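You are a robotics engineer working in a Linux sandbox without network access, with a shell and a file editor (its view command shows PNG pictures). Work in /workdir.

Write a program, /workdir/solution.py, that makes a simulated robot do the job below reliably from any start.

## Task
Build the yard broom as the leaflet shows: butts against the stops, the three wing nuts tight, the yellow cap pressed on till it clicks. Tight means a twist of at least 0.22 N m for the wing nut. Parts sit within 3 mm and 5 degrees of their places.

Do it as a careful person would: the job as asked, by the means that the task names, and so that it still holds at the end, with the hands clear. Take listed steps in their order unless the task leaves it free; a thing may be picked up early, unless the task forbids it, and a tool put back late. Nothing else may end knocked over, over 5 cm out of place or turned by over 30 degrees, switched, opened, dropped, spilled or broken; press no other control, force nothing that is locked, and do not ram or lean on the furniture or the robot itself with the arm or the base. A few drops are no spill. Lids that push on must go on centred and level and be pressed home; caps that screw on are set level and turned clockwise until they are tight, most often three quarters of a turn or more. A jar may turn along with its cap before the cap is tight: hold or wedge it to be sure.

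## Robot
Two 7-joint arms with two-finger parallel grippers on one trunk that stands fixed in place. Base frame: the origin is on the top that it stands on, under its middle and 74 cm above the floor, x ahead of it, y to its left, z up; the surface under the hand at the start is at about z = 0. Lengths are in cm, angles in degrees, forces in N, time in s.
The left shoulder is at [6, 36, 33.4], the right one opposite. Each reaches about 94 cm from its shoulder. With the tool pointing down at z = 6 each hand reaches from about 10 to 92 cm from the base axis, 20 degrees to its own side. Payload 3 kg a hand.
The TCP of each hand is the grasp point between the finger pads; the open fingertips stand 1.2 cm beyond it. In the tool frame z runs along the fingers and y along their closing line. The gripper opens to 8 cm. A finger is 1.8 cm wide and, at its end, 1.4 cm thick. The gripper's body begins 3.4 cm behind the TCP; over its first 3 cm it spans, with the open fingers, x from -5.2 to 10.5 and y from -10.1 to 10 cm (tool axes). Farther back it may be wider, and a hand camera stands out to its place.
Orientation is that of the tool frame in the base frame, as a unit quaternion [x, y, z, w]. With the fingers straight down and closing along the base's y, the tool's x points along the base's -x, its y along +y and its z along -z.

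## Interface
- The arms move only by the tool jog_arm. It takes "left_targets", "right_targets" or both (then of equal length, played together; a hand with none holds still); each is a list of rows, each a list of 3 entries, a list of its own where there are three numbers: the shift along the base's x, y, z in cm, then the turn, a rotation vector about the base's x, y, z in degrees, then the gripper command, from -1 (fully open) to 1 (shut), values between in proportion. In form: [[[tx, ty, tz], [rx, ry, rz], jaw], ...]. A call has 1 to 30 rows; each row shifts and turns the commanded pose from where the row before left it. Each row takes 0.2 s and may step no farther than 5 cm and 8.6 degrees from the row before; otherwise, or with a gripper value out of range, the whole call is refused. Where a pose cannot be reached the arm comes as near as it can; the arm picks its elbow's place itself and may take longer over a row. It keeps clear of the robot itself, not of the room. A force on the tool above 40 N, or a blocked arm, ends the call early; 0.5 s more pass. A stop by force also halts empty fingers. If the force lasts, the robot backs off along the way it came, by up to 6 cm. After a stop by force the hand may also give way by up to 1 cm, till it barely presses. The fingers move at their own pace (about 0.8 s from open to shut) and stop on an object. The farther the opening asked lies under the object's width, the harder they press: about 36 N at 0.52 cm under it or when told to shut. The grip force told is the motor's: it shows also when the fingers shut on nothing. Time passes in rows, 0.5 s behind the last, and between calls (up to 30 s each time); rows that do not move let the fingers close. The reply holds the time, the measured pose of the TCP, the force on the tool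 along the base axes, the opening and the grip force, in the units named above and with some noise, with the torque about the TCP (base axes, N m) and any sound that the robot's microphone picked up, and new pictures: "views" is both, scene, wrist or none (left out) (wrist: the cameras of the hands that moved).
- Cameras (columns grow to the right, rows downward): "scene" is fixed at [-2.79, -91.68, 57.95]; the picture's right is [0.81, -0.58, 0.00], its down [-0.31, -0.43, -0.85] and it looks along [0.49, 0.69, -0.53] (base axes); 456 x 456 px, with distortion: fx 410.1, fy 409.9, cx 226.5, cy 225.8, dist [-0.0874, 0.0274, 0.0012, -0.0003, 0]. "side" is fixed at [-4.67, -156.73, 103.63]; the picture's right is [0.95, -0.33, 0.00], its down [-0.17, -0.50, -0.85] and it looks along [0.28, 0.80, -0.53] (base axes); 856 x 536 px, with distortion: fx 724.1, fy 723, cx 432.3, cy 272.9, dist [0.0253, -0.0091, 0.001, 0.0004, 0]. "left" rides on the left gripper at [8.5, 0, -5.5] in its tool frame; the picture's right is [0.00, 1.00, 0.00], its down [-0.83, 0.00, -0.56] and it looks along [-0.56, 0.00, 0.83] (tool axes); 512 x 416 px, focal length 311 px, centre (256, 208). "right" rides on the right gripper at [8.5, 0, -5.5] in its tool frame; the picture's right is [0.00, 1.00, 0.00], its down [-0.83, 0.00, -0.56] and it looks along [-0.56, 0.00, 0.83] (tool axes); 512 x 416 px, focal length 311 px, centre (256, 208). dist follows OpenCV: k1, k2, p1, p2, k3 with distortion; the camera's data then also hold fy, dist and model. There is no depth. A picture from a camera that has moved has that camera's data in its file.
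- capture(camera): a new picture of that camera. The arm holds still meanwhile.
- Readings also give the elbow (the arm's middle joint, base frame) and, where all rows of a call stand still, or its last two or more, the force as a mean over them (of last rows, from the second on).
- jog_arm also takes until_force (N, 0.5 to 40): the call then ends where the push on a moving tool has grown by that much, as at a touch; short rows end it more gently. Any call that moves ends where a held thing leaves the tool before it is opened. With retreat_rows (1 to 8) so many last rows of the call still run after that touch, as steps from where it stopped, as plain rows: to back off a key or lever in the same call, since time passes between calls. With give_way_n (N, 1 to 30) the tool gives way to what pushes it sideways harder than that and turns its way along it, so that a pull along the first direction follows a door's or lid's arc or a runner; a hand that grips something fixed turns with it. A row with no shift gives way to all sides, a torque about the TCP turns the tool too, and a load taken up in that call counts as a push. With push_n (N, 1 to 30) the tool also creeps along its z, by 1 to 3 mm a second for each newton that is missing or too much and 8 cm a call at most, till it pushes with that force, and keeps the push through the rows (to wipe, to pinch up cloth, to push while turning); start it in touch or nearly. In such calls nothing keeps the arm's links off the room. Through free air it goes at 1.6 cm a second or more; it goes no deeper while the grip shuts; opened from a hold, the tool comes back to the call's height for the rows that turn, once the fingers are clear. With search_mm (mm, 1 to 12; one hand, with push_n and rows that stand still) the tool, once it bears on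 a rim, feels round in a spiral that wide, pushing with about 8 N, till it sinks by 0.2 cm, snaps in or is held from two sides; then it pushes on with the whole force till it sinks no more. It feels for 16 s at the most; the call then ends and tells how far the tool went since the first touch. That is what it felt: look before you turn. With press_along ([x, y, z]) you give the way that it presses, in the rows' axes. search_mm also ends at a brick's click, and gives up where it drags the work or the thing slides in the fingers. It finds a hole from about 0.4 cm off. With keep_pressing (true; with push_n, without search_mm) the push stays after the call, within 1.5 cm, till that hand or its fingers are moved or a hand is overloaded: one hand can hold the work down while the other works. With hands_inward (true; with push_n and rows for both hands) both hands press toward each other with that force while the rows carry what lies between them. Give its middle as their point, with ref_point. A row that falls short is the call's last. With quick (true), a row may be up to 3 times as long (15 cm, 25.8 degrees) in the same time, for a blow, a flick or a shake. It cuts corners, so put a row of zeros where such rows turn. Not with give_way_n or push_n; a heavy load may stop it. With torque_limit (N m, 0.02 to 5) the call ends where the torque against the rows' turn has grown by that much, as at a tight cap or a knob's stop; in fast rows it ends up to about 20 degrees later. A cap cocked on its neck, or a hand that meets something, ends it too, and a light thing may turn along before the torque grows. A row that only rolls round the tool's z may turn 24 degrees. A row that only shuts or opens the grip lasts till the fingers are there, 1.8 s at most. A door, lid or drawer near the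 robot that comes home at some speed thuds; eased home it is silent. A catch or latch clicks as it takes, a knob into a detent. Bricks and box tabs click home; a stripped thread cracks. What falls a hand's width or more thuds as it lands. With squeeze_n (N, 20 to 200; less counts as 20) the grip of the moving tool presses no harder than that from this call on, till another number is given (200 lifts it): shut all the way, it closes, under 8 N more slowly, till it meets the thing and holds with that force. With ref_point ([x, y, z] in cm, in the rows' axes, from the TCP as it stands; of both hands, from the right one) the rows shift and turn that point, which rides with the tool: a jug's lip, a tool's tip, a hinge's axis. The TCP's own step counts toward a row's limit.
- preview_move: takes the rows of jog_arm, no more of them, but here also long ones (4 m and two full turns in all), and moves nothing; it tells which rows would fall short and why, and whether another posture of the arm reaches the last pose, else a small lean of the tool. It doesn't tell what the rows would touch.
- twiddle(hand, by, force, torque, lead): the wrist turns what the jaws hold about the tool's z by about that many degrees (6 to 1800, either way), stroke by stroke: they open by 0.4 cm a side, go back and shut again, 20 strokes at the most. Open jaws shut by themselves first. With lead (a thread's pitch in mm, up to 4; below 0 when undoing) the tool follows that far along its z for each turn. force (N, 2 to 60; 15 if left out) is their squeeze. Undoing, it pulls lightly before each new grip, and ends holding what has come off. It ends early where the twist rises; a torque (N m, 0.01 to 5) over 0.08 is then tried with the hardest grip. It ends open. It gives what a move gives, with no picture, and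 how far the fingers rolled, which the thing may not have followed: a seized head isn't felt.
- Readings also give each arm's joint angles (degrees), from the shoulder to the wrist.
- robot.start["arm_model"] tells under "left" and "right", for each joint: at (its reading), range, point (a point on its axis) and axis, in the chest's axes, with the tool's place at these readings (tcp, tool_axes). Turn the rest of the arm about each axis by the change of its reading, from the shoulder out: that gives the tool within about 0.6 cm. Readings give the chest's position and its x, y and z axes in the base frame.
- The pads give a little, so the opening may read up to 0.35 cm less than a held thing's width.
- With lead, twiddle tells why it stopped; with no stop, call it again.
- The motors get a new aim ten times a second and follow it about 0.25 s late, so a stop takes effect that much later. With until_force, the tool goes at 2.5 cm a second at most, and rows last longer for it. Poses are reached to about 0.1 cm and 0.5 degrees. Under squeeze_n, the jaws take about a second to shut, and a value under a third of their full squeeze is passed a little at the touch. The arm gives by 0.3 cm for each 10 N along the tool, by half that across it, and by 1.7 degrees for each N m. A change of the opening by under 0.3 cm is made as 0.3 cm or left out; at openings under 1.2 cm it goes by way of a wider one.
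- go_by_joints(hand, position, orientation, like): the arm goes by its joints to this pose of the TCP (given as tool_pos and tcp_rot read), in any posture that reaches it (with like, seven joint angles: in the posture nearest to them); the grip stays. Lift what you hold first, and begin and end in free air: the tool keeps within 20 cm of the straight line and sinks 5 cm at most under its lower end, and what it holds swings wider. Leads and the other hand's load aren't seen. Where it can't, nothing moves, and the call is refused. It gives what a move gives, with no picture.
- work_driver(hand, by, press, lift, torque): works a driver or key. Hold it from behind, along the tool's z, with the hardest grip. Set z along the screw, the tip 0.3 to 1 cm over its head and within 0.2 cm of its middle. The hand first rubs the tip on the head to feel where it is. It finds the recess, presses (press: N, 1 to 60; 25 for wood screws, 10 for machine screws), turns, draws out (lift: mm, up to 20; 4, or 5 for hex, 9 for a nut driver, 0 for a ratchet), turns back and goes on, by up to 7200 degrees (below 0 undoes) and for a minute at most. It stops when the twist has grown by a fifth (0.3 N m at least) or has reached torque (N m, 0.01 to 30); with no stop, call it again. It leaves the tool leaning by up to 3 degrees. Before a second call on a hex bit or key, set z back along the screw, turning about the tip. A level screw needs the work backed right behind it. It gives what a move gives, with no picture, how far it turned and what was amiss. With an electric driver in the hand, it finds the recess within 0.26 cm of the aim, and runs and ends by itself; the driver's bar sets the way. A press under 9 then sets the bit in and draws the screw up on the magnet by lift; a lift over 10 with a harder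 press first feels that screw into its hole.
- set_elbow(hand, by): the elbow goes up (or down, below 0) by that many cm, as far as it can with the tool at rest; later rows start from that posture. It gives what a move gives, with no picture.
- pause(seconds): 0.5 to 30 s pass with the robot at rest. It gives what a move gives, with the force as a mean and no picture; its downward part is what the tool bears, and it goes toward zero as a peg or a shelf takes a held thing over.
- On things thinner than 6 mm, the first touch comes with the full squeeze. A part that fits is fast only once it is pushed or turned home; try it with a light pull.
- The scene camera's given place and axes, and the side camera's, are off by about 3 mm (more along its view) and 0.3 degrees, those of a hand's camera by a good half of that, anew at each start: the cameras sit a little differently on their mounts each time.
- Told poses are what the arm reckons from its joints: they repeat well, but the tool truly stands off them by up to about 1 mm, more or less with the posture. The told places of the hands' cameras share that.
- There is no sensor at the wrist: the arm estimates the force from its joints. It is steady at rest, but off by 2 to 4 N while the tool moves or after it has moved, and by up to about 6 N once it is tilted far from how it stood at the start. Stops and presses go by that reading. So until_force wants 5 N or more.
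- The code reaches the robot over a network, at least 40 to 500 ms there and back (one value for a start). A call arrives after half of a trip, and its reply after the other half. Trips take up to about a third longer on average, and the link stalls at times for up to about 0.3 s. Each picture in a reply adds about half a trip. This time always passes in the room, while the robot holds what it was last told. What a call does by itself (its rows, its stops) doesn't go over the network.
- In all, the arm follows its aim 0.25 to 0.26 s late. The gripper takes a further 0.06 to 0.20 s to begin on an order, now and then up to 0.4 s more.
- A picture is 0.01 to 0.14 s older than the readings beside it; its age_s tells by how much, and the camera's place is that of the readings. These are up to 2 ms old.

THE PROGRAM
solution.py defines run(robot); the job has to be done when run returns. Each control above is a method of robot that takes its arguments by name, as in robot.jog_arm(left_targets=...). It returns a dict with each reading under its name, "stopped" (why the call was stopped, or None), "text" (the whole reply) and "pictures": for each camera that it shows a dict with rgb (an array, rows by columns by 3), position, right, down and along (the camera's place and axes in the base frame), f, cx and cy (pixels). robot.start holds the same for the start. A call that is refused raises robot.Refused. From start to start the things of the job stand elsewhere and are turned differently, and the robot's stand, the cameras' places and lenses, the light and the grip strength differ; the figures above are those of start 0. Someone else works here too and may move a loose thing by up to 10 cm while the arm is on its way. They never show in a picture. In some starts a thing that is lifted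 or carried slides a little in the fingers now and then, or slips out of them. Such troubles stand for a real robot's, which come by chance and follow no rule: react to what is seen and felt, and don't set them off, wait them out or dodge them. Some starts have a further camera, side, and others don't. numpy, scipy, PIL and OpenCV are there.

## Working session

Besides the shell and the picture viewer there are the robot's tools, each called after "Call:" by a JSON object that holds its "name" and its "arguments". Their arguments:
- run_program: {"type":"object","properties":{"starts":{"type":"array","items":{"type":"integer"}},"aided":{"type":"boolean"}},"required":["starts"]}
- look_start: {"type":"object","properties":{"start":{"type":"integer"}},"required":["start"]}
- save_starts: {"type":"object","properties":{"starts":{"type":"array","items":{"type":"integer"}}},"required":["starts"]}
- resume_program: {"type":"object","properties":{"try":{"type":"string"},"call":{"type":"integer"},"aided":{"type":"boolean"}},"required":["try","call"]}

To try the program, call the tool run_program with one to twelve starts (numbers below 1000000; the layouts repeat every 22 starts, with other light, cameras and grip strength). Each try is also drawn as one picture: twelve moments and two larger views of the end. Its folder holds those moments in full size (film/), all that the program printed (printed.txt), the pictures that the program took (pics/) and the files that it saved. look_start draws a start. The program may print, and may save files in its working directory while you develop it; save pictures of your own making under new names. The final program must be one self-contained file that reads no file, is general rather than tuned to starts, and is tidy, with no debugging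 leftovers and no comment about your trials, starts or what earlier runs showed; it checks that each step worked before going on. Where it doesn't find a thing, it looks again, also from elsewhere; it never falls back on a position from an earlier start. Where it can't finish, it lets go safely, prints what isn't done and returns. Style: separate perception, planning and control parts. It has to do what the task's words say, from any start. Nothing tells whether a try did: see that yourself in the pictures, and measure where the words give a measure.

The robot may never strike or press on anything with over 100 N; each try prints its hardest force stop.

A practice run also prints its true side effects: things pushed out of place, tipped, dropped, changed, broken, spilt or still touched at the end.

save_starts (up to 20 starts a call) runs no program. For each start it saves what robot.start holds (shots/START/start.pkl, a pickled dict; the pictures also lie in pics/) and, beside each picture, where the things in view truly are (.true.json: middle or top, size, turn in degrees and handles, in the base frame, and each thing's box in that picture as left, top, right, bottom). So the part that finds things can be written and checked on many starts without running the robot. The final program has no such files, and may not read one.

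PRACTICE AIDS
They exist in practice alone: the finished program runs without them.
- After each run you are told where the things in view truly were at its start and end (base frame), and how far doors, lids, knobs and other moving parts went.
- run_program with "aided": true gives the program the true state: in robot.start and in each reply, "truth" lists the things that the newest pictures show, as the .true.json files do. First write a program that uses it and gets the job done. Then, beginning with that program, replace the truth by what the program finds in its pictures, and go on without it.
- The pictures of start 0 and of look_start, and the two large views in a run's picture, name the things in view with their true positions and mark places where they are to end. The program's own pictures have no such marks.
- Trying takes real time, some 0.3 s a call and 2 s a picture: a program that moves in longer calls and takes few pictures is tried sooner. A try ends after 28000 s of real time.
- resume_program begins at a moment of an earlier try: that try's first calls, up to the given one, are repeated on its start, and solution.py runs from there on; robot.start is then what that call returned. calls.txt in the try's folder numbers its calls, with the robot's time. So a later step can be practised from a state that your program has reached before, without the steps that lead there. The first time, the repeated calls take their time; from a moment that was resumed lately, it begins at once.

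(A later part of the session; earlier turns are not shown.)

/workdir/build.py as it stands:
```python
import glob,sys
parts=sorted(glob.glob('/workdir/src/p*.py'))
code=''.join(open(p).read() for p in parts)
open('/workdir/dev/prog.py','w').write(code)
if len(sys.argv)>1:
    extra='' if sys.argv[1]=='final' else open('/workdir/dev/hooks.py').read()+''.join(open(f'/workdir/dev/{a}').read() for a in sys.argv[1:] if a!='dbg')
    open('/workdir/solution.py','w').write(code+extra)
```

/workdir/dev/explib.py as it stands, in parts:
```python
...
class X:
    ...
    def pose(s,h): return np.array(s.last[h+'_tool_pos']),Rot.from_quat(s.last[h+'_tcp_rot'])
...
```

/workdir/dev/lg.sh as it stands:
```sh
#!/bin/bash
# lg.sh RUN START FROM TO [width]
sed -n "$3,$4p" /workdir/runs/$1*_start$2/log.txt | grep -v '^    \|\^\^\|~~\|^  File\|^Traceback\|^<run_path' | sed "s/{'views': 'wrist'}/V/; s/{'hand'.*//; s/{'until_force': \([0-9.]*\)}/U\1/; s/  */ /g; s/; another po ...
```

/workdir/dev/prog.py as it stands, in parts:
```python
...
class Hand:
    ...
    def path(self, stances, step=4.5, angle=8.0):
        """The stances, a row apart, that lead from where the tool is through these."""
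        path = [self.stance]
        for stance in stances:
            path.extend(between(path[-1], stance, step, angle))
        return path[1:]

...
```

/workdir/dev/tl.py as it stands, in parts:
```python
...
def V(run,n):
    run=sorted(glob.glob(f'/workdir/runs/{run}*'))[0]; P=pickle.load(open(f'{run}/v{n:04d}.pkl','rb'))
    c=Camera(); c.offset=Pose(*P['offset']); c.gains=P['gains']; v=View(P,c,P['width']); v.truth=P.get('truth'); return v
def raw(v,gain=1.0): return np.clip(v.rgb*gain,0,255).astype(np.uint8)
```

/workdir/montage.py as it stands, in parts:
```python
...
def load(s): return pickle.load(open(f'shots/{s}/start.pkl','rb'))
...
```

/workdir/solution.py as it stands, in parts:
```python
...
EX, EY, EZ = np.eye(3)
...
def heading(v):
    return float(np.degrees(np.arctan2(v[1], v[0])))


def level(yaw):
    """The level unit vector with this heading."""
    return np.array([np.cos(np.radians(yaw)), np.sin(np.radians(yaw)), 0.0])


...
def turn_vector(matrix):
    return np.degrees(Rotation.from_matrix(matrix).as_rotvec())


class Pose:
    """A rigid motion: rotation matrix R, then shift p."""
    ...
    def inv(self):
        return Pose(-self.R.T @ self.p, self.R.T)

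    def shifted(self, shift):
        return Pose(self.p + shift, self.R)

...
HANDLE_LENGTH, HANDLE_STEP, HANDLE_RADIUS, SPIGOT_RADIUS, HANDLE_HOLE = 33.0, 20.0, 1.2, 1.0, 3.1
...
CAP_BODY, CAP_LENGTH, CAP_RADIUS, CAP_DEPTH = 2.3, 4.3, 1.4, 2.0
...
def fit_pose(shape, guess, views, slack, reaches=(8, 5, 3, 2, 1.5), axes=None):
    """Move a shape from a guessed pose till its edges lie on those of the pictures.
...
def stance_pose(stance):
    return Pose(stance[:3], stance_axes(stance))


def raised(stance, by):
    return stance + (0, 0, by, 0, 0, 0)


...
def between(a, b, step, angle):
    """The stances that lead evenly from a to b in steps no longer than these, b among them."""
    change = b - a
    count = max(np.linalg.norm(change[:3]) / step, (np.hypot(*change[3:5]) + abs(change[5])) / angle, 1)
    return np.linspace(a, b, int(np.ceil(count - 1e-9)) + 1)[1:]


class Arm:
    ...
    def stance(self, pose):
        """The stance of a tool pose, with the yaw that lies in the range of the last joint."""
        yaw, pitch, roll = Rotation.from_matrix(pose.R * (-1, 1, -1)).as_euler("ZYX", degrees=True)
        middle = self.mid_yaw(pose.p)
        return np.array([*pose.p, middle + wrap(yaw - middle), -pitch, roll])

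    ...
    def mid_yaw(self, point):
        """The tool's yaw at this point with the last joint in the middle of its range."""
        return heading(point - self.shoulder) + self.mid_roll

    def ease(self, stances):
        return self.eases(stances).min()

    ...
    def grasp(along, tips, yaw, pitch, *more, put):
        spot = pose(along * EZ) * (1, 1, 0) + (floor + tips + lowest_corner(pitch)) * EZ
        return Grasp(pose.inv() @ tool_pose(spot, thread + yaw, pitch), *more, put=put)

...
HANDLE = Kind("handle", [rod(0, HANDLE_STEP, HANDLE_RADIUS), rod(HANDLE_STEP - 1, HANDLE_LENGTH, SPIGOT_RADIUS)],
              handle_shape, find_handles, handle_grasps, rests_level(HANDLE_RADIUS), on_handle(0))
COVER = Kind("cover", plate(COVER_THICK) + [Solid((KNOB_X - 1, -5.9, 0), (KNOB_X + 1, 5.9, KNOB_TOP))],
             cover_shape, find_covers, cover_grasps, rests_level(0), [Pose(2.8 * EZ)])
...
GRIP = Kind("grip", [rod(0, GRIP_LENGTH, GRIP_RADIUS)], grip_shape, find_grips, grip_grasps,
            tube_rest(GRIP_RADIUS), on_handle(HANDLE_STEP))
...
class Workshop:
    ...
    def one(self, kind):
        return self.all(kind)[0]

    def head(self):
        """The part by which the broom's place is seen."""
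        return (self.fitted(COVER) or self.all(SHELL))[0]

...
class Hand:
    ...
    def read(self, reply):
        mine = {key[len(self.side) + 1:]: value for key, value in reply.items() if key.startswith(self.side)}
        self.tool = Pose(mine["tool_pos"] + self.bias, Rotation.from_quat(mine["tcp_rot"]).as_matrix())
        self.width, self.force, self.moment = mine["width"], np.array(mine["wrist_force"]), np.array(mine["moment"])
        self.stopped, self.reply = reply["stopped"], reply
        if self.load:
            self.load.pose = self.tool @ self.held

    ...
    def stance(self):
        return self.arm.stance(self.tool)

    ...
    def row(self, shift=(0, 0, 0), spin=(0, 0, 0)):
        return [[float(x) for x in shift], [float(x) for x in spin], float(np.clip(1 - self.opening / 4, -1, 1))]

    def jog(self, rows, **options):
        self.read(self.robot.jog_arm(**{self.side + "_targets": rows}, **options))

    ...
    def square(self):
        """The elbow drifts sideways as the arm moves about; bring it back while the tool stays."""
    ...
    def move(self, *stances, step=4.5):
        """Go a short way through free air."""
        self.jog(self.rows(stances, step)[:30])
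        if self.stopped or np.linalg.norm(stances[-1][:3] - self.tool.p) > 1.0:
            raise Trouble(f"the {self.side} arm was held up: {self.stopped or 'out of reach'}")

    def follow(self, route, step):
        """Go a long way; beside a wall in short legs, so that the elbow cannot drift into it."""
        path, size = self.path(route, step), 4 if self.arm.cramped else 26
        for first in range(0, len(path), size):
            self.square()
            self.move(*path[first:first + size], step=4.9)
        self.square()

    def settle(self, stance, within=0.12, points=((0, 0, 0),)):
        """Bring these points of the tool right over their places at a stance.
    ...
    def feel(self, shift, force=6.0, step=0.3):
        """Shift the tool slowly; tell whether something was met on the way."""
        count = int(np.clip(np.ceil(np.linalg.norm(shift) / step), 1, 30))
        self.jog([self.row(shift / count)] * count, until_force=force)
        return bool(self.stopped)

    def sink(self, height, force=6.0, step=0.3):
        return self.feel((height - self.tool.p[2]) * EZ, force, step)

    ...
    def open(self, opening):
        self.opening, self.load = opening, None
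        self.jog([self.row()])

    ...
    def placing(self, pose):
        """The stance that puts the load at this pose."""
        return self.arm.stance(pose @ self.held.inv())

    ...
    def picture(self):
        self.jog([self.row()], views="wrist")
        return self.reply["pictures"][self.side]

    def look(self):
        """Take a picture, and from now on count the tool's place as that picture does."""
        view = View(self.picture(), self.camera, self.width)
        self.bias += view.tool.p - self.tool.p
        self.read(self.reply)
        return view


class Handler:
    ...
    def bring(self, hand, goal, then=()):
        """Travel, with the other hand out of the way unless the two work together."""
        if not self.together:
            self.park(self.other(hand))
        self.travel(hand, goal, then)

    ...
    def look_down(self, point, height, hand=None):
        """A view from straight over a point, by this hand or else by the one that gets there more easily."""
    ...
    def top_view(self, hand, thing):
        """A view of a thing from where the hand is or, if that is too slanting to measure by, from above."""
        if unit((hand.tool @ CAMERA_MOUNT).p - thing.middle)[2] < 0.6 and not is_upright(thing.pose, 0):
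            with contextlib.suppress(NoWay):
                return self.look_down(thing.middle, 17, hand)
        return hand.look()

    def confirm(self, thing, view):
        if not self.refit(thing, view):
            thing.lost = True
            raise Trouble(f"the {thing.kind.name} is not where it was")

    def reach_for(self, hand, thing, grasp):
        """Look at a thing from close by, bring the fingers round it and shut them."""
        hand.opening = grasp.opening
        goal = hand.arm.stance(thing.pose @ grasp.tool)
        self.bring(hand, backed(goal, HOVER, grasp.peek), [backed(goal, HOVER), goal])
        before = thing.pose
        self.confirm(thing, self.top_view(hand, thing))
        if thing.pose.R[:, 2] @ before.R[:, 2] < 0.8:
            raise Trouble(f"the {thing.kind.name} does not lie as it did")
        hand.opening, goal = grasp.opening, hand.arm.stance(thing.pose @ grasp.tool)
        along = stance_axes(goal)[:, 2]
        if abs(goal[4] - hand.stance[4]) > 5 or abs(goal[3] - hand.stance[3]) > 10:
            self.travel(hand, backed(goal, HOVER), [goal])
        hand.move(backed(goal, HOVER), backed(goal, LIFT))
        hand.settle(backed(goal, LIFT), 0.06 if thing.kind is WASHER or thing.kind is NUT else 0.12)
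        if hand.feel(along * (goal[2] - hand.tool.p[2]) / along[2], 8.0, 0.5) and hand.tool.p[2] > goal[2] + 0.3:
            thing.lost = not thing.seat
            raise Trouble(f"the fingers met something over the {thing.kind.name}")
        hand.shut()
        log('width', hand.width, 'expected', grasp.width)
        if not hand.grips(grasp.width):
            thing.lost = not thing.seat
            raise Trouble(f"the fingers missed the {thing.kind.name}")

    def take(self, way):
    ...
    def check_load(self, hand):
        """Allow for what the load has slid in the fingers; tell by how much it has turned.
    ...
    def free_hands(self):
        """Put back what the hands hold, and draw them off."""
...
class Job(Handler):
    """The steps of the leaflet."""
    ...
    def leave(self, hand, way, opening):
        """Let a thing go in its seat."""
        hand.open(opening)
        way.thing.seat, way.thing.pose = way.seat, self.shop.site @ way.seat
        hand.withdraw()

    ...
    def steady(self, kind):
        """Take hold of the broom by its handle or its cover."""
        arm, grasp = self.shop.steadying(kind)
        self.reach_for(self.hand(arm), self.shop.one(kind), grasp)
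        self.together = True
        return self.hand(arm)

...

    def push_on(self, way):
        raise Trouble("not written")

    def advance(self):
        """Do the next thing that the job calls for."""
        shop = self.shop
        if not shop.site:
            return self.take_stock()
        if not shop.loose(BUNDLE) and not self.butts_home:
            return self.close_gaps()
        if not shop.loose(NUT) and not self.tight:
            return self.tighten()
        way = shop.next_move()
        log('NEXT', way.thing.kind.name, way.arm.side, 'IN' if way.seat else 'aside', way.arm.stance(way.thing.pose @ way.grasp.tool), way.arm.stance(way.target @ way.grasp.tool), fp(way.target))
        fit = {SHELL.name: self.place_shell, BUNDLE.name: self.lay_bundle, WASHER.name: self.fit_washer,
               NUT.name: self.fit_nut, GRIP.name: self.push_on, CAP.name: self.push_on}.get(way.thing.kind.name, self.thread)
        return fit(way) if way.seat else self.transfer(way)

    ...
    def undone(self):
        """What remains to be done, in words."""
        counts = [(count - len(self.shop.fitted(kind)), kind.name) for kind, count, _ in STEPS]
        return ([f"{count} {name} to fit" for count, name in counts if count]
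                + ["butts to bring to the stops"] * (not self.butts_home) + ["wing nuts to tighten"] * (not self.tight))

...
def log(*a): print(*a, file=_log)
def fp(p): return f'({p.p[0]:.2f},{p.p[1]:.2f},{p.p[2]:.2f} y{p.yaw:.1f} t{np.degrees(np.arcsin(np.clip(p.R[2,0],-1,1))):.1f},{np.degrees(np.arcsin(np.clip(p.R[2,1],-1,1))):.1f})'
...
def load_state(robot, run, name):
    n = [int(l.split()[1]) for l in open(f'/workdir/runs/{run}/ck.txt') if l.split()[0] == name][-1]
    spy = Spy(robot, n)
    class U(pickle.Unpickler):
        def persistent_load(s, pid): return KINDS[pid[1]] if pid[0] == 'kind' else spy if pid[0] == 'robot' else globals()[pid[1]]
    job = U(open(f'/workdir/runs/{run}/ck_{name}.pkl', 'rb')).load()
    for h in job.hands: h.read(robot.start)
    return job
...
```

```bash
cd /workdir && ls -l --time-style=full-iso runs/033_start3/ck_*.pkl | awk '{print substr($7,1,8),$9}' | sort | sed 's/runs.033_start3.//' | tr '\n' ' '; echo; cat runs/033_start3/ck.txt | tr '\n' ' '; echo; dev/lg.sh 033 7 324 371; dev/lg.sh 033 7 535 562
```

```text
18:37:25 ck_p1.pkl 18:41:03 ck_p2.pkl 18:41:49 ck_p3.pkl 18:42:12 ck_p4.pkl 18:42:33 ck_p5.pkl 18:42:53 ck_p6.pkl 18:43:15 ck_p7.pkl 18:43:35 ck_p8.pkl 18:43:57 ck_p9.pkl 18:44:18 ck_p10.pkl 18:45:03 ck_p11.pkl 18:45:47 ck_p12.pkl 18:46:35 ck_p13.pkl 18:47:17 ck_p14.pkl 18:47:50 ck_p15.pkl 18:48:23 ck_p16.pkl 18:49:02 ck_p17.pkl 18:55:29 ck_p18.pkl 19:02:21 ck_p19.pkl 19:08:36 ck_p20.pkl 19:23:41 ck_p21.pkl 19:23:41 ck_tight.pkl 
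p1 40 p2 224 p3 265 p4 289 p5 311 p6 333 p7 355 p8 377 p9 399 p10 421 p11 452 p12 479 p13 512 p14 539 p15 558 p16 578 p17 600 p18 711 p19 811 p20 906 p21 1110 tight 1110 
NEXT handle left aside [38.08 -3.57 1.49 -0.14 -0. 0. ] [69.99 42. 1.58 89.86 -0. 0. ] (69.95,26.00,1.28 y89.9 t0.0,0.0)
 #173 286.1 L4 [33.57 1.76 12.47] [-58.8 -14.8 -0.2] F[ 1.5 -1.5 -1.3] Mz0.17 w3.95 e-1 
 #174 287.7 L4 [35.71 -1.01 10.56] [-29.2 -7.3 -0.3] F[ 1. -1.3 -0.2] Mz-0.07 w3.95 e-1 
 #175 289.2 L4 [38. -3.7 8.4] [-0.3 -0. 0.2] F[-1.6 -0.3 0. ] Mz0.07 w3.95 e-2 
 #176 290.6 go_by_joints L0 [37.99 -3.72 8.37] [-0.3 0.1 0.2] F[-0.6 0.3 -0.7] Mz0.02 w3.95 e0 
 #177 291.7 L1 [38. -3.67 8.51] [-0.3 -0. 0.2] F[-0.8 0.3 -0.4] Mz0.02 w3.95 e0 
 #178 292.6 L1 [38. -3.67 8.5 ] [-0.3 -0. 0.2] F[-0.9 0.3 -0.4] Mz0.03 w3.95 e0 V 
refit handle (22.08,-3.53,1.19 y-0.1 t0.0,0.0) -> (21.83,-3.36,1.19 y-0.1 t0.0,0.0) 0.78 100
 #179 293.9 L2 [37.71 -3.46 4.5 ] [ 0.1 0.2 -0.2] F[ 0.2 -0.7 -1.5] Mz-0.01 w3.95 e0 
 #180 295.9 L6 [37.74 -3.5 1.55] [ 0.1 0.2 -0.2] F[-0.8 -1.3 -1.1] Mz0.04 w3.95 e0 U8.0 
 #181 297.2 L1 [37.75 -3.48 1.56] [ 0.1 -0.3 -0.5] F[ 0. -0.7 -1. ] Mz0.04 w2.31 e0 
width 2.31 expected 2.4
 #182 298.8 L4 [37.66 -3.39 8.28] [ 0.1 -0.3 -0.5] F[-0.3 -0.1 -1. ] Mz0.07 w0.0 e0 stopped in row 4 (left hand): the held thing left the tool; the co
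TROUBLE the left arm was held up: stopped in row 4 (left hand): the held thing left the tool; the commanded pose is now the measured one
 #183 299.8 L1 [37.68 -3.41 8.26] [ 0.1 -0.3 -0.5] F[-0.4 0. -1. ] Mz0.07 w0.0 e0 
 #184 300.9 L1 [37.68 -3.4 8.25] [ 0.1 -0.3 -0.5] F[-0.4 -0.1 -0.9] Mz0.09 w1.19 e0 
 #185 302.6 L4 [37.63 -3.35 15.29] [ 0.1 -0.3 -0.5] F[-0.6 0.8 0.2] Mz0.02 w1.19 e0 
 #186 303.5 R1 [ 26.49 -60.36 42.02] [-50.2 0.3 -0. ] F[-0.2 -0.3 0.8] Mz-0.01 w6.19 e3 
 #187 304.7 R1 [ 26.49 -60.36 42.01] [-50.2 0.3 -0. ] F[-0.2 -0.2 0.8] Mz-0.03 w7.38 e3 
 #189 306.6 L4 [37.26 9.16 21.99] [ 5. -0. -0.5] F[ 0.8 0.3 -0.3] Mz0.02 w1.19 e0 
 #190 309.0 L4 [36.7 25.92 30.88] [11.6 -0.2 0. ] F[ 1.1 -0.9 -0.2] Mz0.06 w1.19 e5 
 #191 311.1 go_by_joints L0 [36.71 25.88 30.85] [11.7 -0.2 0. ] F[ 0.9 -0.3 0.2] Mz0.07 w1.19 e-0 
 #192 312.8 L4 [36.03 42.74 39.84] [18.3 -0.1 -0.2] F[ 0.5 -2.3 0.6] Mz0.02 w1.19 e7 
 #193 314.3 go_by_joints L0 [36.07 42.74 39.82] [18.3 -0.1 -0.1] F[ 0.2 -0.8 0.6] Mz-0.03 w1.19 e-0 
 #194 315.4 L2 [35.89 46.91 42.06] [20. -0. -0.1] F[-0.7 -1.1 -1.7] Mz-0.05 w1.19 e2 
 #196 320.1 R16 [45.75 -2.26 28.03] [ 9.7 -20.3 -0. ] F[-1.9 0.4 -0.5] Mz-0.12 w7.98 e-8 
 #197 322.6 go_by_joints R0 [45.8 -2.28 28.04] [ 9.6 -20.4 -0.1] F[ 1.4 -0.1 -1.8] Mz-0.33 w7.98 e-1 
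 #198 323.8 R1 [45.8 -2.28 28.03] [ 9.6 -20.4 -0.1] F[ 1.3 0.3 -1.9] Mz-0.32 w7.98 e-1 V 
found handle (22.05,-3.63,1.20 y0.2 t0.0,0.0)
NEXT bundle left IN [ 35.85 -28.18 1.78 -107.15 1. 0. ] [ 21.39 -0.9 2.1 -117.77 -0. 0. ] (28.84,13.26,1.50 y-117.8 t0.0,0.0)
 #349 529.2 L3 [ 39.05 -17.67 8.67] [-107.4 1.1 0. ] F[-1.2 -3.1 -0.6] Mz0.13 w3.39 e0 
 #351 531.7 L4 [ 37.69 -18.7 8.69] [-129.8 -2.8 -0.1] F[-0.8 -0.6 -0.1] Mz0.08 w8.01 e1 
 #352 533.3 L4 [ 35.86 -20.26 8.73] [-160. -8.1 0.3] F[-1.2 -0.3 -1.1] Mz0.17 w8.01 e2 
 #353 534.9 L4 [ 33.9 -21.81 8.95] [170. -13.5 -0.1] F[-1.4 -1.1 0.1] Mz0.19 w8.01 e3 
 #354 536.5 L4 [ 32.17 -23.17 8.9 ] [139.9 -18.6 -0.2] F[ 0.8 1.4 -0.3] Mz0.1 w8.01 e4 
 #355 538.2 go_by_joints L0 [ 32.14 -23.19 8.93] [140.1 -18.6 -0.3] F[-0.1 1.6 -0.5] Mz0.07 w8.01 e-2 
 #356 539.4 L2 [ 31.72 -23.59 8.91] [132.3 -20.1 0.1] F[-0.7 -0.2 0.4] Mz0.27 w8.01 e-1 
 #357 540.4 L1 [ 31.73 -23.57 8.9 ] [132.3 -19.9 0. ] F[-0.4 -0.6 0.2] Mz0.25 w8.01 e-1 V 
refit bundle (40.57,-12.90,0.90 y-107.2 t1.0,0.0) -> (40.62,-12.97,0.90 y-107.3 t1.0,0.0) 0.75 95
 #359 542.8 L4 [ 32.53 -24.34 8.81] [155.1 -16.1 -0.1] F[-0.5 -0.5 -1.3] Mz0.14 w3.43 e-3 
 #360 543.8 go_by_joints L0 [ 32.52 -24.38 8.83] [155.3 -16.3 -0.1] F[ 0.6 -0.6 -1. ] Mz0.2 w3.43 e-2 
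 #361 545.3 L4 [ 33.51 -25.56 8.79] [-174.9 -10.3 -0.1] F[-0.7 -0.5 -0.6] Mz0.2 w3.43 e-3 
 #362 546.5 go_by_joints L0 [ 33.48 -25.59 8.8 ] [-175.2 -10.5 -0.1] F[-1.1 -0.7 0.8] Mz0.22 w3.43 e-2 
 #363 548.1 L4 [ 34.56 -26.74 8.82] [-144.4 -5.1 -0.1] F[ 0.2 -0.1 0. ] Mz-0.04 w3.43 e-3 
 #364 549.3 go_by_joints L0 [ 34.54 -26.76 8.87] [-144.8 -5.2 -0. ] F[-0.7 -0.2 -1. ] Mz0.01 w3.43 e-0 
 #365 550.9 L4 [ 35.61 -27.92 8.74] [-114.2 -0.4 -0.2] F[-0.9 -0.5 0.3] Mz0.01 w3.43 e-1 
 #366 552.0 L2 [ 35.85 -28.19 8.74] [-107.6 1.2 0.1] F[ 0.5 0.7 -1.2] Mz0.05 w3.43 e-1 
 #367 553.4 L2 [ 35.75 -28.36 4.8 ] [-107.1 1.2 0.1] F[ 0.4 -1.4 -0.3] Mz0.06 w3.43 e-1 
 #368 555.6 L7 [ 35.78 -28.42 1.82] [-107.1 1.2 0.1] F[ 1.3 -0.9 0.9] Mz0.12 w3.43 e-1 U8.0 
 #369 556.9 L1 [ 35.78 -28.4 1.74] [-107.1 1.2 0.1] F[ 1.2 -0.8 0.5] Mz0.12 w1.99 e-1 
width 1.99 expected 2.1
 #370 557.9 L1 [ 35.78 -28.41 1.74] [-107.1 1.2 0.1] F[ 1.2 -0.7 0.5] Mz0.16 w1.99 e-1 V 
in hand bundle [ 0.02 0.02 -0. ] [-0.01 0.01 0.19] 0.67 48
 #371 559.6 L4 [ 35.77 -28.27 8.75] [-107.1 0.9 -0.1] F[ 0.6 1.5 -0.2] Mz0.06 w1.99 e-1 
 #373 561.5 L4 [ 30.94 -19.27 8.8 ] [-110.7 1.5 0.1] F[ 0.4 0.5 -1.5] Mz0.1 w1.99 e-1 
 #374 562.9 L4 [25.27 -9.34 8.83] [-114.5 2.7 0.3] F[-1.4 -1. 0.4] Mz0.05 w0.0 e-1 stopped in row 4 (left hand): the held thing left the tool; the com
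TROUBLE the left arm was held up: stopped in row 4 (left hand): the held thing left the tool; the commanded pose is now the measured one
```

```bash
cd /workdir && grep -c "left the tool" runs/*/log.txt | grep -v ":0"; grep -h "^in hand" runs/033_start*/log.txt | grep -v bundle | cut -c1-100; grep  "^in hand bundle" runs/033_start*/log.txt | sed 's/runs.033_start//; s/.log.txt:in hand bundle//; s/  */ /g' | awk '{printf "%s | ", $0} NR%3==0{print ""}' | cut -c1-200; echo; dev/lg.sh 033 12 688 763
```

```text
runs/026_start2/log.txt:3
runs/033_start2/log.txt:3
runs/033_start7/log.txt:6
in hand clamp bar [-0.07  0.01  0.26] [-0.    4.51  0.01] 0.94 88
in hand clamp bar [-0.    0.    0.01] [ 0.   -0.06  0.01] 0.98 88
in hand clamp bar [-0.01 -0.    0.  ] [0.01 0.18 0.01] 0.92 88
in hand handle [-0.01  0.02  0.08] [-0.04  0.59  0.27] 0.79 53
in hand handle [ 0.01 -0.    0.03] [0.15 0.39 0.03] 0.81 54
in hand handle [ 0.03 -0.    0.  ] [-0.19  0.01 -0.05] 0.8 54
in hand cover [ 0.03  0.   -0.01] [ 0.14 -0.59  0.22] 0.82 44
in hand cover [ 0.12 -0.   -0.01] [-0.21  0.28 -0.08] 0.89 45
in hand cover [ 0.01  0.01 -0.  ] [-0.04 -0.21  0.03] 0.71 45
in hand washer [ 0.01 -0.   -0.  ] [ 0.02 -1.21  0.  ] 0.94 36
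in hand washer [ 0.01  0.01 -0.02] [-0.01 -1.66 -0.  ] 0.94 36
in hand clamp bar [-0.02 -0.    0.2 ] [ 0.   -0.22 -0.15] 0.84 83
in hand clamp bar [ 0. -0.  0.] [-0.   -0.05 -0.  ] 0.88 83
in hand clamp bar [ 0.04  0.   -0.  ] [-0.    0.04  0.02] 0.88 82
in hand handle [-0.12 -0.01  0.1 ] [-5.09  0.78 -0.27] 0.81 58
in hand handle [ 0.01 -0.    0.02] [0.24 0.36 0.02] 0.74 58
in hand handle [ 0.04 -0.01  0.03] [-0.36  0.37  0.16] 0.78 58
in hand cover [ 0.01  0.01 -0.06] [0.26 0.28 0.14] 0.94 49
in hand cover [ 0.03 -0.04  0.08] [-0.55 -0.06 -0.14] 0.92 49
in hand cover [-0.02  0.01  0.01] [ 0.13  0.13 -0.07] 0.69 49
in hand washer [ 0.01  0.   -0.02] [-0.  -1.9 -0. ] 0.92 36
in hand washer [ 0.03 -0.01  0.  ] [-0.  -1.5  0. ] 0.86 36
in hand washer [ 0.09  0.   -0.03] [ 0.   -1.85 -0.  ] 0.92 36
in hand wing nut [0.02 0.01 0.  ] [-0.   -0.21  0.  ] 0.62 78
in hand wing nut [-0.04 -0.   -0.01] [-0.03  0.08  0.02] 0.78 77
in hand wing nut [-0.03 -0.01 -0.01] [0.03 0.51 0.17] 0.76 76
12 [0.02 0.02 0.03] [-0.01 -0.05 0.13] 0.74 47 | 12 [-0.01 0.01 0.07] [-0. -0.17 0.11] 0.72 46 | 12 [ 0.02 -0.01 0.03] [ 0. -0.11 -0.12] 0.65 48 | 
12 [ 0. -0.01 0.05] [ 0. -0.15 -0.15] 0.69 48 | 12 [-0.03 0. 0.02] [-0. -0.07 0.03] 0.67 48 | 12 [-0.05 0. 0.06] [-0. -0.22 -0.01] 0.65 48 | 
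12 [ 0. -0. 0.02] [ 0. -0.04 0.02] 0.62 48 | 12 [-0.02 -0. 0.04] [ 0. -0.19 -0.01] 0.67 48 | 12 [-0.02 0.02 0.02] [-0.01 -0.06 0.17] 0.69 48 | 
12 [-0.03 0.01 0.04] [-0. -0.17 0.12] 0.69 48 | 12 [-0.03 0.02 0.02] [-0.01 -0.08 0.18] 0.67 48 | 12 [-0.04 0.01 0.02] [-0. -0.06 0.13] 0.6 48 | 
12 [-0.68 0.01 0.01] [-0. -0.04 0.09] 0.69 48 | 12 [-0.67 -0. -0.01] [0. 0. 0.02] 0.65 48 | 12 [-0.83 -0. 0.06] [ 0. -0.19 -0.05] 0.71 48 | 
12 [-0.88 -0.01 0.1 ] [ 0. -0.42 -0.06] 0.71 48 | 2 [-0.11 0.03 0.04] [-0.01 -0.17 0.31] 0.69 48 | 2 [-0.11 0.03 0.04] [-0.01 -0.17 0.29] 0.67 48 | 
2 [0. 0.03 0.02] [-0.01 -0.07 0.25] 0.67 48 | 2 [0.01 0.02 0.02] [-0.01 -0.1 0.21] 0.62 48 | 2 [0.22 0.04 0.02] [-0.01 -0.11 0.42] 0.65 48 | 
2 [0.21 0.03 0.02] [-0.01 -0.1 0.39] 0.67 48 | 2 [ 0.32 -0.02 0.03] [ 0.01 -0.19 -0.21] 0.25 48 | 2 [ 0.07 0.04 -0. ] [-0.01 0. 0.39] 0.44 48 | 
2 [ 0.6 0.03 -0.01] [-0.01 0.03 0.37] 0.6 48 | 2 [0.03 0.01 0.02] [-0. -0.03 0.01] 0.72 46 | 2 [0.02 0. 0.03] [-0. -0.1 0.02] 0.74 46 | 
2 [-0.06 0.02 0.02] [-0.01 -0.11 0.17] 0.67 48 | 2 [-0.35 0. -0.14] [-0. 0.63 0.09] 0.62 48 | 2 [-0.02 -0. 0. ] [ 0. -0.05 -0.02] 0.69 48 | 
2 [ 0. -0.01 -0.01] [ 0. 0.08 -0.09] 0.65 48 | 2 [-0.09 0.02 0.04] [-0.01 -0.14 0.26] 0.62 48 | 2 [-0.27 0.01 -0.09] [-0. 0.35 0.1 ] 0.65 48 | 
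3 [-0.58 0.03 0. ] [-0.01 -0.01 0.39] 0.73 48 | 3 [-0.61 0.04 0.03] [-0.01 -0.11 0.35] 0.75 48 | 3 [-0.59 0.03 0.04] [-0.01 -0.16 0.23] 0.65 48 | 
3 [-0.6 0.02 0.05] [-0.01 -0.21 0.24] 0.75 48 | 3 [-0.6 0.03 0.05] [-0.01 -0.18 0.28] 0.69 48 | 3 [-0.6 0.01 0.04] [-0. -0.16 0.19] 0.65 48 | 
3 [-0.61 0.01 0.06] [-0.01 -0.16 0.12] 0.75 48 | 3 [-0.59 0.01 0.04] [-0. -0.12 0.04] 0.69 48 | 3 [-0.65 0. 0.07] [-0. -0.28 0.03] 0.75 48 | 
3 [-0.62 -0.01 0.06] [ 0. -0.2 -0.03] 0.73 48 | 3 [-0.56 -0. 0.06] [ 0. -0.24 -0.04] 0.73 48 | 3 [-0.59 -0. 0.09] [ 0. -0.35 0.01] 0.75 48 | 
3 [-0.56 -0.01 0.03] [ 0.01 -0.13 -0.09] 0.67 48 | 3 [-0.55 -0.01 0.04] [ 0. -0.05 -0.09] 0.69 48 | 3 [-0.57 0.03 0.01] [-0.01 -0.03 0.33] 0.69 48 | 
3 [-0.58 0.02 0.01] [-0.01 -0.07 0.25] 0.71 48 | 7 [-0.08 0.02 0.07] [-0.01 -0.26 0.23] 0.69 48 | 7 [-0.52 -0.04 -0.06] [ 0.01 0.23 -0.4 ] 0.71 48 | 
7 [-0.03 -0. 0.02] [ 0. -0.12 -0.01] 0.67 48 | 7 [-0.46 0.01 -0.08] [-0. 0.34 0.12] 0.67 48 | 7 [-0.03 -0. 0.03] [ 0. -0.11 -0.02] 0.71 48 | 
7 [-0.04 -0. 0.03] [ 0. -0.12 -0.04] 0.69 48 | 7 [-0.03 -0. 0.03] [ 0. -0.11 -0.03] 0.72 46 | 7 [-0.1 -0. 0.08] [ 0. -0.15 0. ] 0.74 47 | 
7 [ 0.02 0.02 -0. ] [-0.01 0.01 0.19] 0.67 48 | 7 [0.01 0.02 0.02] [-0.01 -0.1 0.22] 0.69 48 | 7 [ 0.19 -0.01 0.01] [ 0. 0.01 -0.05] 0.73 48 | 
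7 [-0.04 0.01 0.01] [-0. -0.03 -0.01] 0.74 47 | 7 [-0.04 0. 0.01] [-0. -0.06 0.02] 0.74 46 | 7 [0.22 0.02 0.05] [-0.01 -0.24 0.28] 0.69 48 | 
7 [-0.04 0.02 0.02] [-0.01 -0.07 0.13] 0.72 47 | 7 [-0.01 0. -0. ] [-0. 0.01 0.04] 0.72 46 | 7 [-0. 0. 0.] [-0. -0.01 0.01] 0.74 46 | 

NEXT bundle right IN [ 44.36 -33.63 1.78 39.51 1. 0. ] [ 31.56 -10.56 2.1 238.44 -0. 0. ] (39.93,3.07,1.50 y-121.6 t0.0,0.0)
 #461 781.3 R7 [ 35.76 -40.69 8.61] [39.5 1.2 -0.1] F[-0.9 -0.5 0.9] Mz0.05 w3.36 e1 
 #463 784.3 R6 [ 48.94 -29.77 9. ] [ 39.3 -20.4 0.1] F[ 1.1 -0.1 -0.9] Mz0.04 w7.96 e-5 
 #464 786.3 go_by_joints R0 [ 49. -29.74 9.05] [ 39.2 -20.6 -0. ] F[ 1.2 -0.2 -0.4] Mz0.0 w7.96 e1 
 #465 787.3 R1 [ 48.99 -29.75 9.03] [ 39.2 -20.4 -0.1] F[ 1.2 -0.2 -0.3] Mz-0.01 w7.96 e1 V 
refit bundle (32.03,-43.80,0.90 y39.5 t1.0,0.0) -> (30.97,-44.72,0.90 y39.7 t1.0,0.0) 0.93 61
 #467 790.0 R5 [ 43.12 -34.53 8.83] [39.9 1. 0.1] F[0.6 0.6 0.3] Mz0.15 w3.4 e1 
 #468 791.2 R2 [ 43.34 -34.5 4.88] [39.5 0.9 0.2] F[0.4 0.9 1.1] Mz0.26 w3.4 e1 
 #469 793.3 R7 [ 43.34 -34.49 1.75] [39.5 0.9 0.2] F[0. 0.6 0.6] Mz0.18 w3.4 e1 U8.0 
 #470 794.5 R1 [ 43.33 -34.48 1.76] [39.5 0.9 0.2] F[-0.1 0.7 0.8] Mz0.21 w1.93 e1 
width 1.93 expected 2.1
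 #471 795.4 R1 [ 43.33 -34.49 1.76] [39.5 0.8 0.1] F[-0.6 -0.1 0.7] Mz0.18 w1.93 e1 V 
in hand bundle [-0.83 -0. 0.06] [ 0. -0.19 -0.05] 0.71 48
 #472 797.2 R4 [ 43.28 -34.57 8.75] [39.6 1. 0. ] F[ 0.8 -0.9 -1.5] Mz0.03 w1.93 e1 
 #474 803.5 R26 [ 31.29 -10.8 8.73] [-121.9 2.8 0.1] F[-1. 0.6 -1.4] Mz0.05 w1.93 e-1 
 #475 804.4 R1 [ 31.37 -10.91 8.9 ] [-121.5 3.2 0.1] F[-0.5 -0.3 0.6] Mz0.07 w1.93 e-1 
 #476 805.5 R1 [ 31.38 -10.89 8.85] [-121.5 3.2 0.1] F[-0.6 -0.5 0. ] Mz0.12 w1.93 e-1 V 
in hand bundle [-0.88 -0.01 0.1 ] [ 0. -0.42 -0.06] 0.71 48
 #477 806.6 R1 [ 31.3 -10.89 5.43] [-121.6 2.6 -0.4] F[ 0.1 -0.8 1.4] Mz0.11 w1.93 e-2 
 #478 808.1 R4 [ 31.34 -10.86 3.89] [-121.5 2.8 -0.4] F[-0.1 0.3 1.2] Mz0.22 w1.93 e-2 U6.0 
 #479 809.3 R1 [ 31.34 -10.87 3.9 ] [-121.5 2.8 -0.4] F[-0.2 0.3 1.6] Mz0.24 w2.83 e-2 
 #480 810.9 R4 [ 31.38 -10.7 10.91] [-121.5 2.6 -0.4] F[-0.3 -1.6 1.2] Mz0.08 w2.83 e0 
 #482 813.6 R5 [29.13 0.69 13.95] [-121.6 -19.8 -0. ] F[-0.5 -1.4 0.5] Mz0.07 w8.0 e-0 
 #483 814.5 R1 [29.14 0.69 13.93] [-121.5 -20. -0. ] F[-0.6 -1.4 0.6] Mz0.07 w8.0 e-0 V 
refit shell (33.92,7.86,0.00 y50.1 t0.0,0.0) -> (33.91,7.87,0.00 y50.1 t0.0,0.0) 0.78 189
SEAT 7.7 (0.35,-0.01,0.00 y0.5 t-0.0,0.0) 0.77
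SEAT -5.5 (0.22,0.09,0.00 y0.0 t0.0,-0.0) 0.69
SEAT -7.7 (0.21,0.01,0.00 y-0.5 t-0.0,-0.0) 0.71
SEAT 5.5 (0.18,-0.06,-0.00 y0.7 t-0.0,0.0) 0.79
SEAT 3.3 (0.28,-0.05,0.00 y0.5 t0.0,-0.0) 0.8
SEAT 1.1 (0.16,0.01,0.00 y0.6 t0.0,-0.0) 0.77
SEAT -1.1 (0.34,0.05,0.00 y0.2 t0.0,-0.0) 0.73
SEAT -3.3 (0.29,0.10,0.00 y-0.1 t-0.0,-0.0) 0.76
== checkpoint p10 at call 483
cpu 78
 #485 821.3 R26 [ 27.36 -40.53 33.94] [43.6 -6.4 0.6] F[-0.9 0.5 -0.4] Mz0.14 w8.0 e13 
 #486 824.6 R13 [ 26.63 -60.42 42.1 ] [-49.7 0.1 -0.2] F[ 1.7 -0.9 0.8] Mz0.03 w8.0 e10 
 #488 827.1 L4 [37.89 25.25 32.57] [-6.4 -6.8 0.3] F[-0.2 -0.2 0. ] Mz0.0 w8.0 e-2 
 #489 828.9 L4 [37.94 10.9 20.16] [-15.3 -15.4 -0.2] F[ 0.2 0.9 -0.3] Mz-0.06 w8.0 e-1 
 #490 830.2 go_by_joints L0 [37.93 10.89 20.16] [-15.3 -15.4 -0.2] F[ 0.1 -0.7 0. ] Mz-0.13 w8.0 e-1 
 #491 831.6 L3 [37.87 3.82 13.9 ] [-19.6 -20.1 -0.2] F[ 1.7 -0.8 0.6] Mz-0.08 w8.0 e1 
 #492 832.6 go_by_joints L0 [37.87 3.78 13.89] [-19.4 -20.1 -0.2] F[ 1.9 -0.3 -0.9] Mz-0.02 w8.0 e1 
 #493 833.6 L1 [37.87 3.79 13.88] [-19.4 -20.1 -0.2] F[ 2. -0.4 -0.9] Mz-0.01 w8.0 e1 V 
refit shell (33.91,7.87,0.00 y50.1 t0.0,0.0) -> (33.97,7.95,-0.01 y50.2 t0.0,0.0) 0.89 203
SEAT 7.7 (0.09,-0.17,0.00 y0.2 t-0.0,0.0) 1.0
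SEAT -5.5 (-0.51,-0.05,-0.00 y0.3 t0.0,-0.0) 0.75
SEAT -7.7 (0.14,-0.03,-0.00 y-0.3 t-0.0,-0.0) 0.7
SEAT 5.5 (0.23,-0.10,-0.00 y0.2 t-0.0,0.0) 0.79
SEAT 3.3 (0.28,-0.08,0.00 y0.2 t-0.0,0.0) 0.81
SEAT 1.1 (0.19,-0.07,0.00 y0.7 t0.0,-0.0) 0.75
SEAT -1.1 (0.37,0.05,0.00 y-0.2 t0.0,0.0) 0.88
SEAT -3.3 (0.30,-0.01,0.00 y0.2 t-0.0,0.0) 0.8
TROUBLE a bundle does not lie in its groove
 #494 834.8 L1 [37.87 3.78 13.88] [-19.4 -20.1 -0.2] F[ 1.9 -0.3 -0.8] Mz-0.01 w8.0 e1 
 #495 835.7 L1 [37.87 3.78 13.88] [-19.4 -20.1 -0.2] F[ 1.9 -0.4 -0.9] Mz-0.02 w8.0 e1 
 #496 836.9 R1 [ 26.6 -60.43 42.05] [-49.5 0.1 -0.2] F[ 0.9 -1.2 0.6] Mz0.01 w8.0 e10 
 #497 837.8 R1 [ 26.6 -60.43 42.05] [-49.5 0.1 -0.2] F[ 0.9 -1.1 0.6] Mz0.0 w8.0 e10 
 #499 839.7 L4 [36.07 -4.95 22.37] [-19.4 -20.1 -0.1] F[ 1.1 -0.6 -1. ] Mz-0.15 w8.0 e1 
 #500 840.8 go_by_joints L0 [36.07 -4.95 22.33] [-19.4 -20.1 -0.2] F[ 1.7 0. -1. ] Mz-0.13 w8.0 e0 
 #501 842.1 L3 [ 34.98 -10.82 27.98] [-19.5 -20.1 -0.1] F[ 0. -0.6 0.3] Mz-0.09 w8.0 e1 
 #502 843.1 go_by_joints L0 [ 34.97 -10.81 27.96] [-19.5 -20.1 -0.1] F[ 0. -0.5 0. ] Mz-0.09 w8.0 e1 
 #503 844.1 L1 [ 34.97 -10.81 27.97] [-19.5 -20.1 -0.1] F[ 0. -0.5 0.1] Mz-0.09 w8.0 e1 V 
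found bundle (37.62,3.74,0.89 y-123.5 t1.0,0.0)
```

```bash
cd /workdir && cat dev/show.py; python3 - <<'E'
import sys; sys.path.insert(0,'/workdir/dev')
from tl import *
from PIL import Image
vs=[V('033_start2',294),V('033_start2',733),V('033_start2',750)]
import glob
l=sorted(glob.glob('/workdir/runs/033_start12/v*.pkl'))[-2:]+[p for p in sorted(glob.glob('/workdir/runs/033_start7/v*.pkl')) if int(p[-8:-4])>374][:1]
vs+=[V(p.split('/')[3],int(p[-8:-4])) for p in l]; print(l)
ims=[raw(v,1.2) for v in vs]
Image.fromarray(np.vstack([np.hstack(ims[:3]),np.hstack(ims[3:])])).save('/workdir/tmp/m.png')
E
```

```text
import sys; sys.path.insert(0,'/workdir/dev')
from tl import *
ims=[]
for n in sys.argv[2:]:
    im=raw(V(sys.argv[1],int(n))).copy(); cv2.putText(im,n,(5,20),0,0.7,(255,255,0),2); ims.append(im)
mont(ims,min(len(ims),3 if len(ims)!=4 else 2))
['/workdir/runs/033_start12/v0493.pkl', '/workdir/runs/033_start12/v0503.pkl', '/workdir/runs/033_start7/v0383.pkl']
```

View /workdir/tmp/m.png

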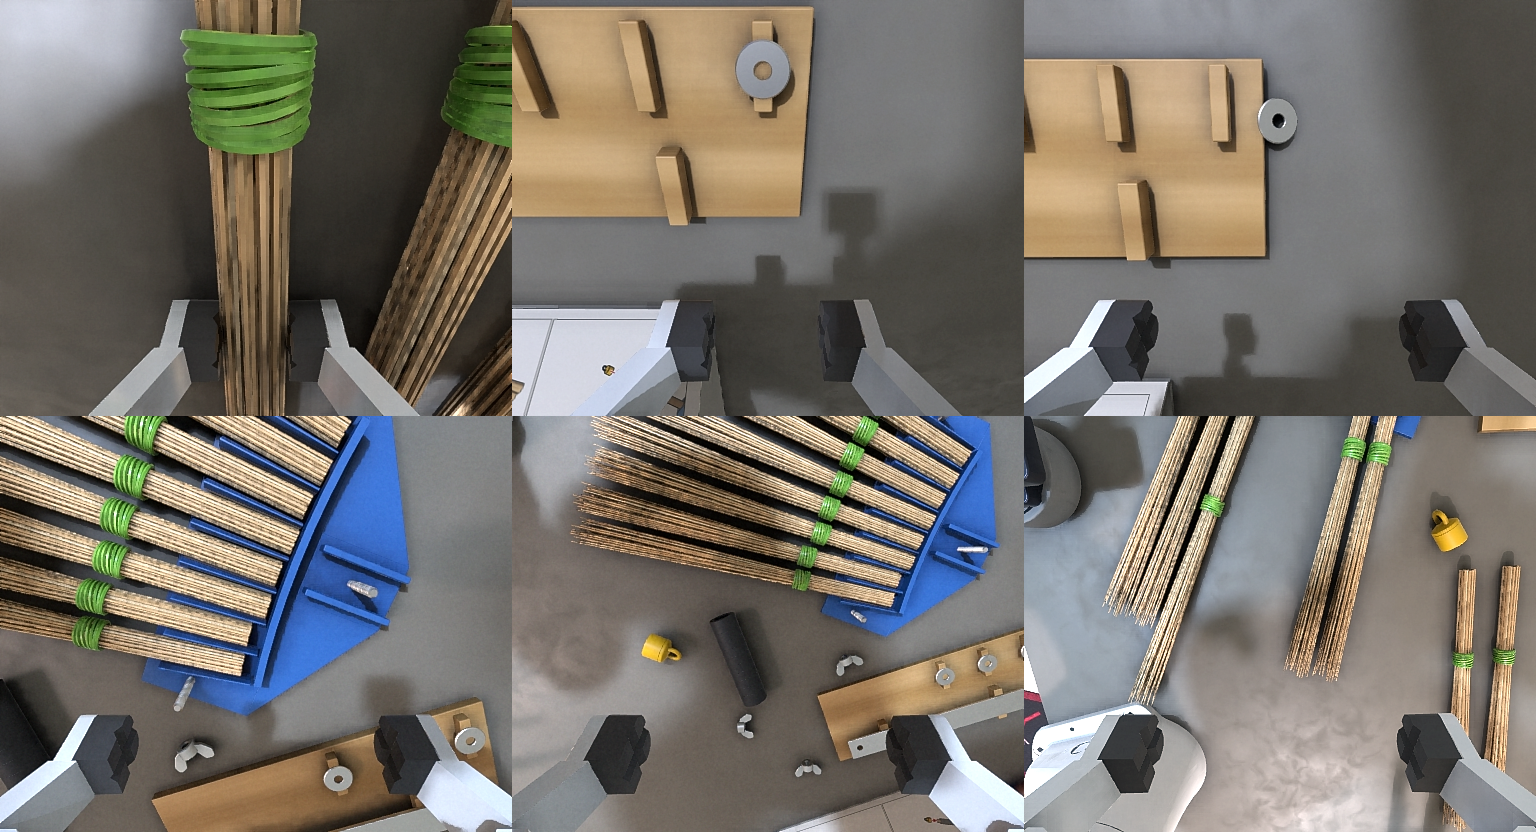

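```bash
cd /workdir && grep -B6 "left the tool" runs/026_start2/log.txt | head -8 | cut -c1-130; python3 - <<'E'
def sub(path, old, new):
    s=open(path).read()
    assert s.count(old)==1, (path, s.count(old), old[:60])
    open(path,'w').write(s.replace(old,new))
open('/workdir/dev/ed.py','w').write('''def sub(path, old, new):
    path='/workdir/src/'+[f for f in __import__('os').listdir('/workdir/src') if f.startswith(path)][0]
    s=open(path).read()
    assert s.count(old)==1, (path, s.count(old), old[:60])
    open(path,'w').write(s.replace(old,new))
def cut(path, a, b, new):
    path='/workdir/src/'+[f for f in __import__('os').listdir('/workdir/src') if f.startswith(path)][0]
    s=open(path).read()
    assert s.count(a)==1, (path, s.count(a), a)
    i=s.index(a); j=s.index(b,i+1) if b else len(s)
    open(path,'w').write(s[:i]+new+s[j:])
''')
E
cat > dev/x1.py <<'E'
def explore(robot):
    job = Job(robot); L, R = job.hands
    seed = int(abs(L.tool.p[0]) * 100); rng = np.random.default_rng(seed); out = []
    L.move(np.array([48, 30, 34, 0, 0, 0.])); L.square()
    cfgs = [np.r_[6 + 32 * np.cos(np.radians(a)), -36 + 32 * np.sin(np.radians(a)), 42, a, 0, 0] for a in (-85, -50, -20, 10)]
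    cfgs += [np.array([38, -18, 20, 100, 0, 0.]), np.array([45, -10, 20, -70, 0, 0.])]
    for idle in cfgs:
        R.move(raised(R.stance, 42 - R.tool.p[2])); R.follow([np.r_[idle[:2], 42, idle[3:]], idle], 4.5)
        R.arm.cramped = True; R.square(); R.arm.cramped = False
        L.jog([L.row()])
        for k in range(110):
            for _ in range(1000):
                c = np.array([6, -36, 0]) if k % 3 == 0 else idle[:3] if k % 3 == 1 else np.zeros(3)
                p = np.r_[c[:2] + rng.uniform(8, 24) * level(rng.uniform(-30, 130))[:2], rng.choice([2, 8, 14, 28] if idle[2] > 30 or k % 3 != 1 else [18, 20, 26])]
                g = np.r_[p, L.arm.mid_yaw(p) + rng.uniform(-155, 155), rng.choice([0, 0, 0, -48, -20, 20, 28]), 0]
                pre = g + np.r_[rng.uniform(16, 24) * level(heading(p - c) + rng.uniform(-40, 40))[:2], 0, 0, 0, 0]
                if L.arm.ease([g, pre]) > 0: break
            else: continue
            way = np.array([L.stance, *between(L.stance, np.r_[pre[:2], L.stance[2], pre[3:]], 40, 40), pre, *between(pre, g, 3, 40)])
            way[:, :3] = way[:, :3]
            poses = [stance_pose(s) for s in way]
            rows = [L.row(b.p - a.p, turn_vector(b.R @ a.R.T)) for a, b in zip(poses, poses[1:])]
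            r = robot.preview_move(left_targets=rows)
            out.append((way, r.get('left hand would fall short'), R.reply['right_joint angles'], L.reply['left_joint angles'], R.stance))
    pickle.dump((out, robot.start['arm_model']), open('explore.pkl', 'wb'))
def push(robot):
    job = load_state(robot, '033_start3', 'tight'); w = job.shop; w.refused = []
    try:
        for k in range(6):
            if not job.undone(): break
            job.advance()
        job.look_down(w.site(28 * EX), 18)
    except Exception: traceback.print_exc(file=_log); print(traceback.format_exc()[-300:])
def run(robot):
    push(robot) if robot.start['clock'] > 5 else explore(robot)
E
python3 - <<'E'
import sys; sys.path.insert(0,'/workdir/dev')
from ed import *
cut('p70','    def push_on(','    def advance(','''    def line_up(self, hand, gap):
        """Bring the mouth of the load this far before the handle's end, both being seen in one picture."""
        handle = self.shop.one(HANDLE)

        def before(distance, height=0.0):
            return hand.placing((handle.pose @ Pose((HANDLE_LENGTH + distance) * EX)).shifted(height * EZ))

        hand.move(before(-4.0, 4.0))
        self.sight_spigot(hand.look())
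        hand.move(before(1.5, 4.0))
        for _ in range(2):
            hand.settle(before(gap, 1.0), 0.08)
            hand.sink(before(gap)[2])
            self.sight_spigot(hand.look())
            self.check_load(hand)
            log('mouth', fp(handle.pose.inv() @ hand.load.pose))
            if np.linalg.norm(handle.pose.inv()(hand.load.pose.p)[1:]) < 0.06:
                break

    def sight_spigot(self, view):
        handle = self.shop.one(HANDLE)
        end = handle.pose @ Pose(HANDLE_LENGTH * EX)
        fit = fit_pose(handle_shape, handle.pose, [view], (0.5, 0.5, 0.2, 0, 0, 1.0), (20, 14, 9, 6, 4, 3, 2, 1.5), end)
        log('spigot', fp(end), '->', fp(fit.pose @ Pose(HANDLE_LENGTH * EX)), round(fit.share, 2), fit.seen)
        if fit.share > 0.4:
            handle.pose = fit.pose

    def push_on(self, way):
        """Push the grip or the cap onto the handle while the other hand holds the head."""
        shop, thing, handle = self.shop, way.thing, self.shop.one(HANDLE)
        hand = self.take(way)
        self.bring(hand, raised(hand.placing(handle.pose @ Pose((HANDLE_LENGTH + 1.0) * EX)), 4.0))
        self.together = True
        self.steady(COVER)
        self.line_up(hand, 0.6)
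        axis = -handle.pose.R[:, 0]
        home = HANDLE_STEP if thing.kind is GRIP else HANDLE_LENGTH - CAP_DEPTH

        def left():
            return handle.pose.inv()(thing.pose.p)[0] - home

        start = left()
        if hand.feel(1.6 * axis, 8.0, 0.1):
            log('blocked', left()); hand.look()
            hand.jog([hand.row()] * 2, push_n=10, search_mm=3, press_along=list(map(float, axis)))
            log('searched', left(), hand.reply['text'][-400:])
        hand.look()
        if left() < start - 1.1:
            for force in (15, 30):
                hand.feel((left() + 0.8) * axis, force, 0.4)
                log('pushed', left(), hand.reply['text'][-300:])
                hand.look()
        self.leave(hand, way, way.grasp.opening)
        hand.look()
        self.free_hands()

''')
sub('p60',"""        self.confirm(thing, self.top_view(hand, thing))
        if thing.pose.R""","""        self.confirm(thing, self.top_view(hand, thing) if abs(goal[4]) > 15 else hand.look())
        if thing.pose.R""")
E
python3 build.py x1.py && python3 -c "import ast;ast.parse(open('solution.py').read())"
```

```text
    hand.seen = self.see_load(hand) if thing.kind is BUNDLE and grasp.peek else hand.held
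                ~~~~~~~~~~~~~^^^^^^
  File "solution.py", line 1796, in see_load
    raise Trouble(f"the {kind.name} is not in the fingers as it was taken")
<run_path>.Trouble: the bundle is not in the fingers as it was taken
  #623 803.0 L1 [ 46.13 -18.78   1.88] [-89.8   0.9   0.1] F[-0.7  0.8 -0.8] Mz0.12 w1.97 e0   
  #624 804.3 L4 [ 46.09 -18.68   8.78] [-89.8   0.9   0.1] F[-1.1  0.4 -1.6] Mz-0.06 w0.0 e1  stopped in row 4 (left hand): the he
TROUBLE the left arm was held up: stopped in row 4 (left hand): the held thing left the tool; the commanded pose is now the measur
```

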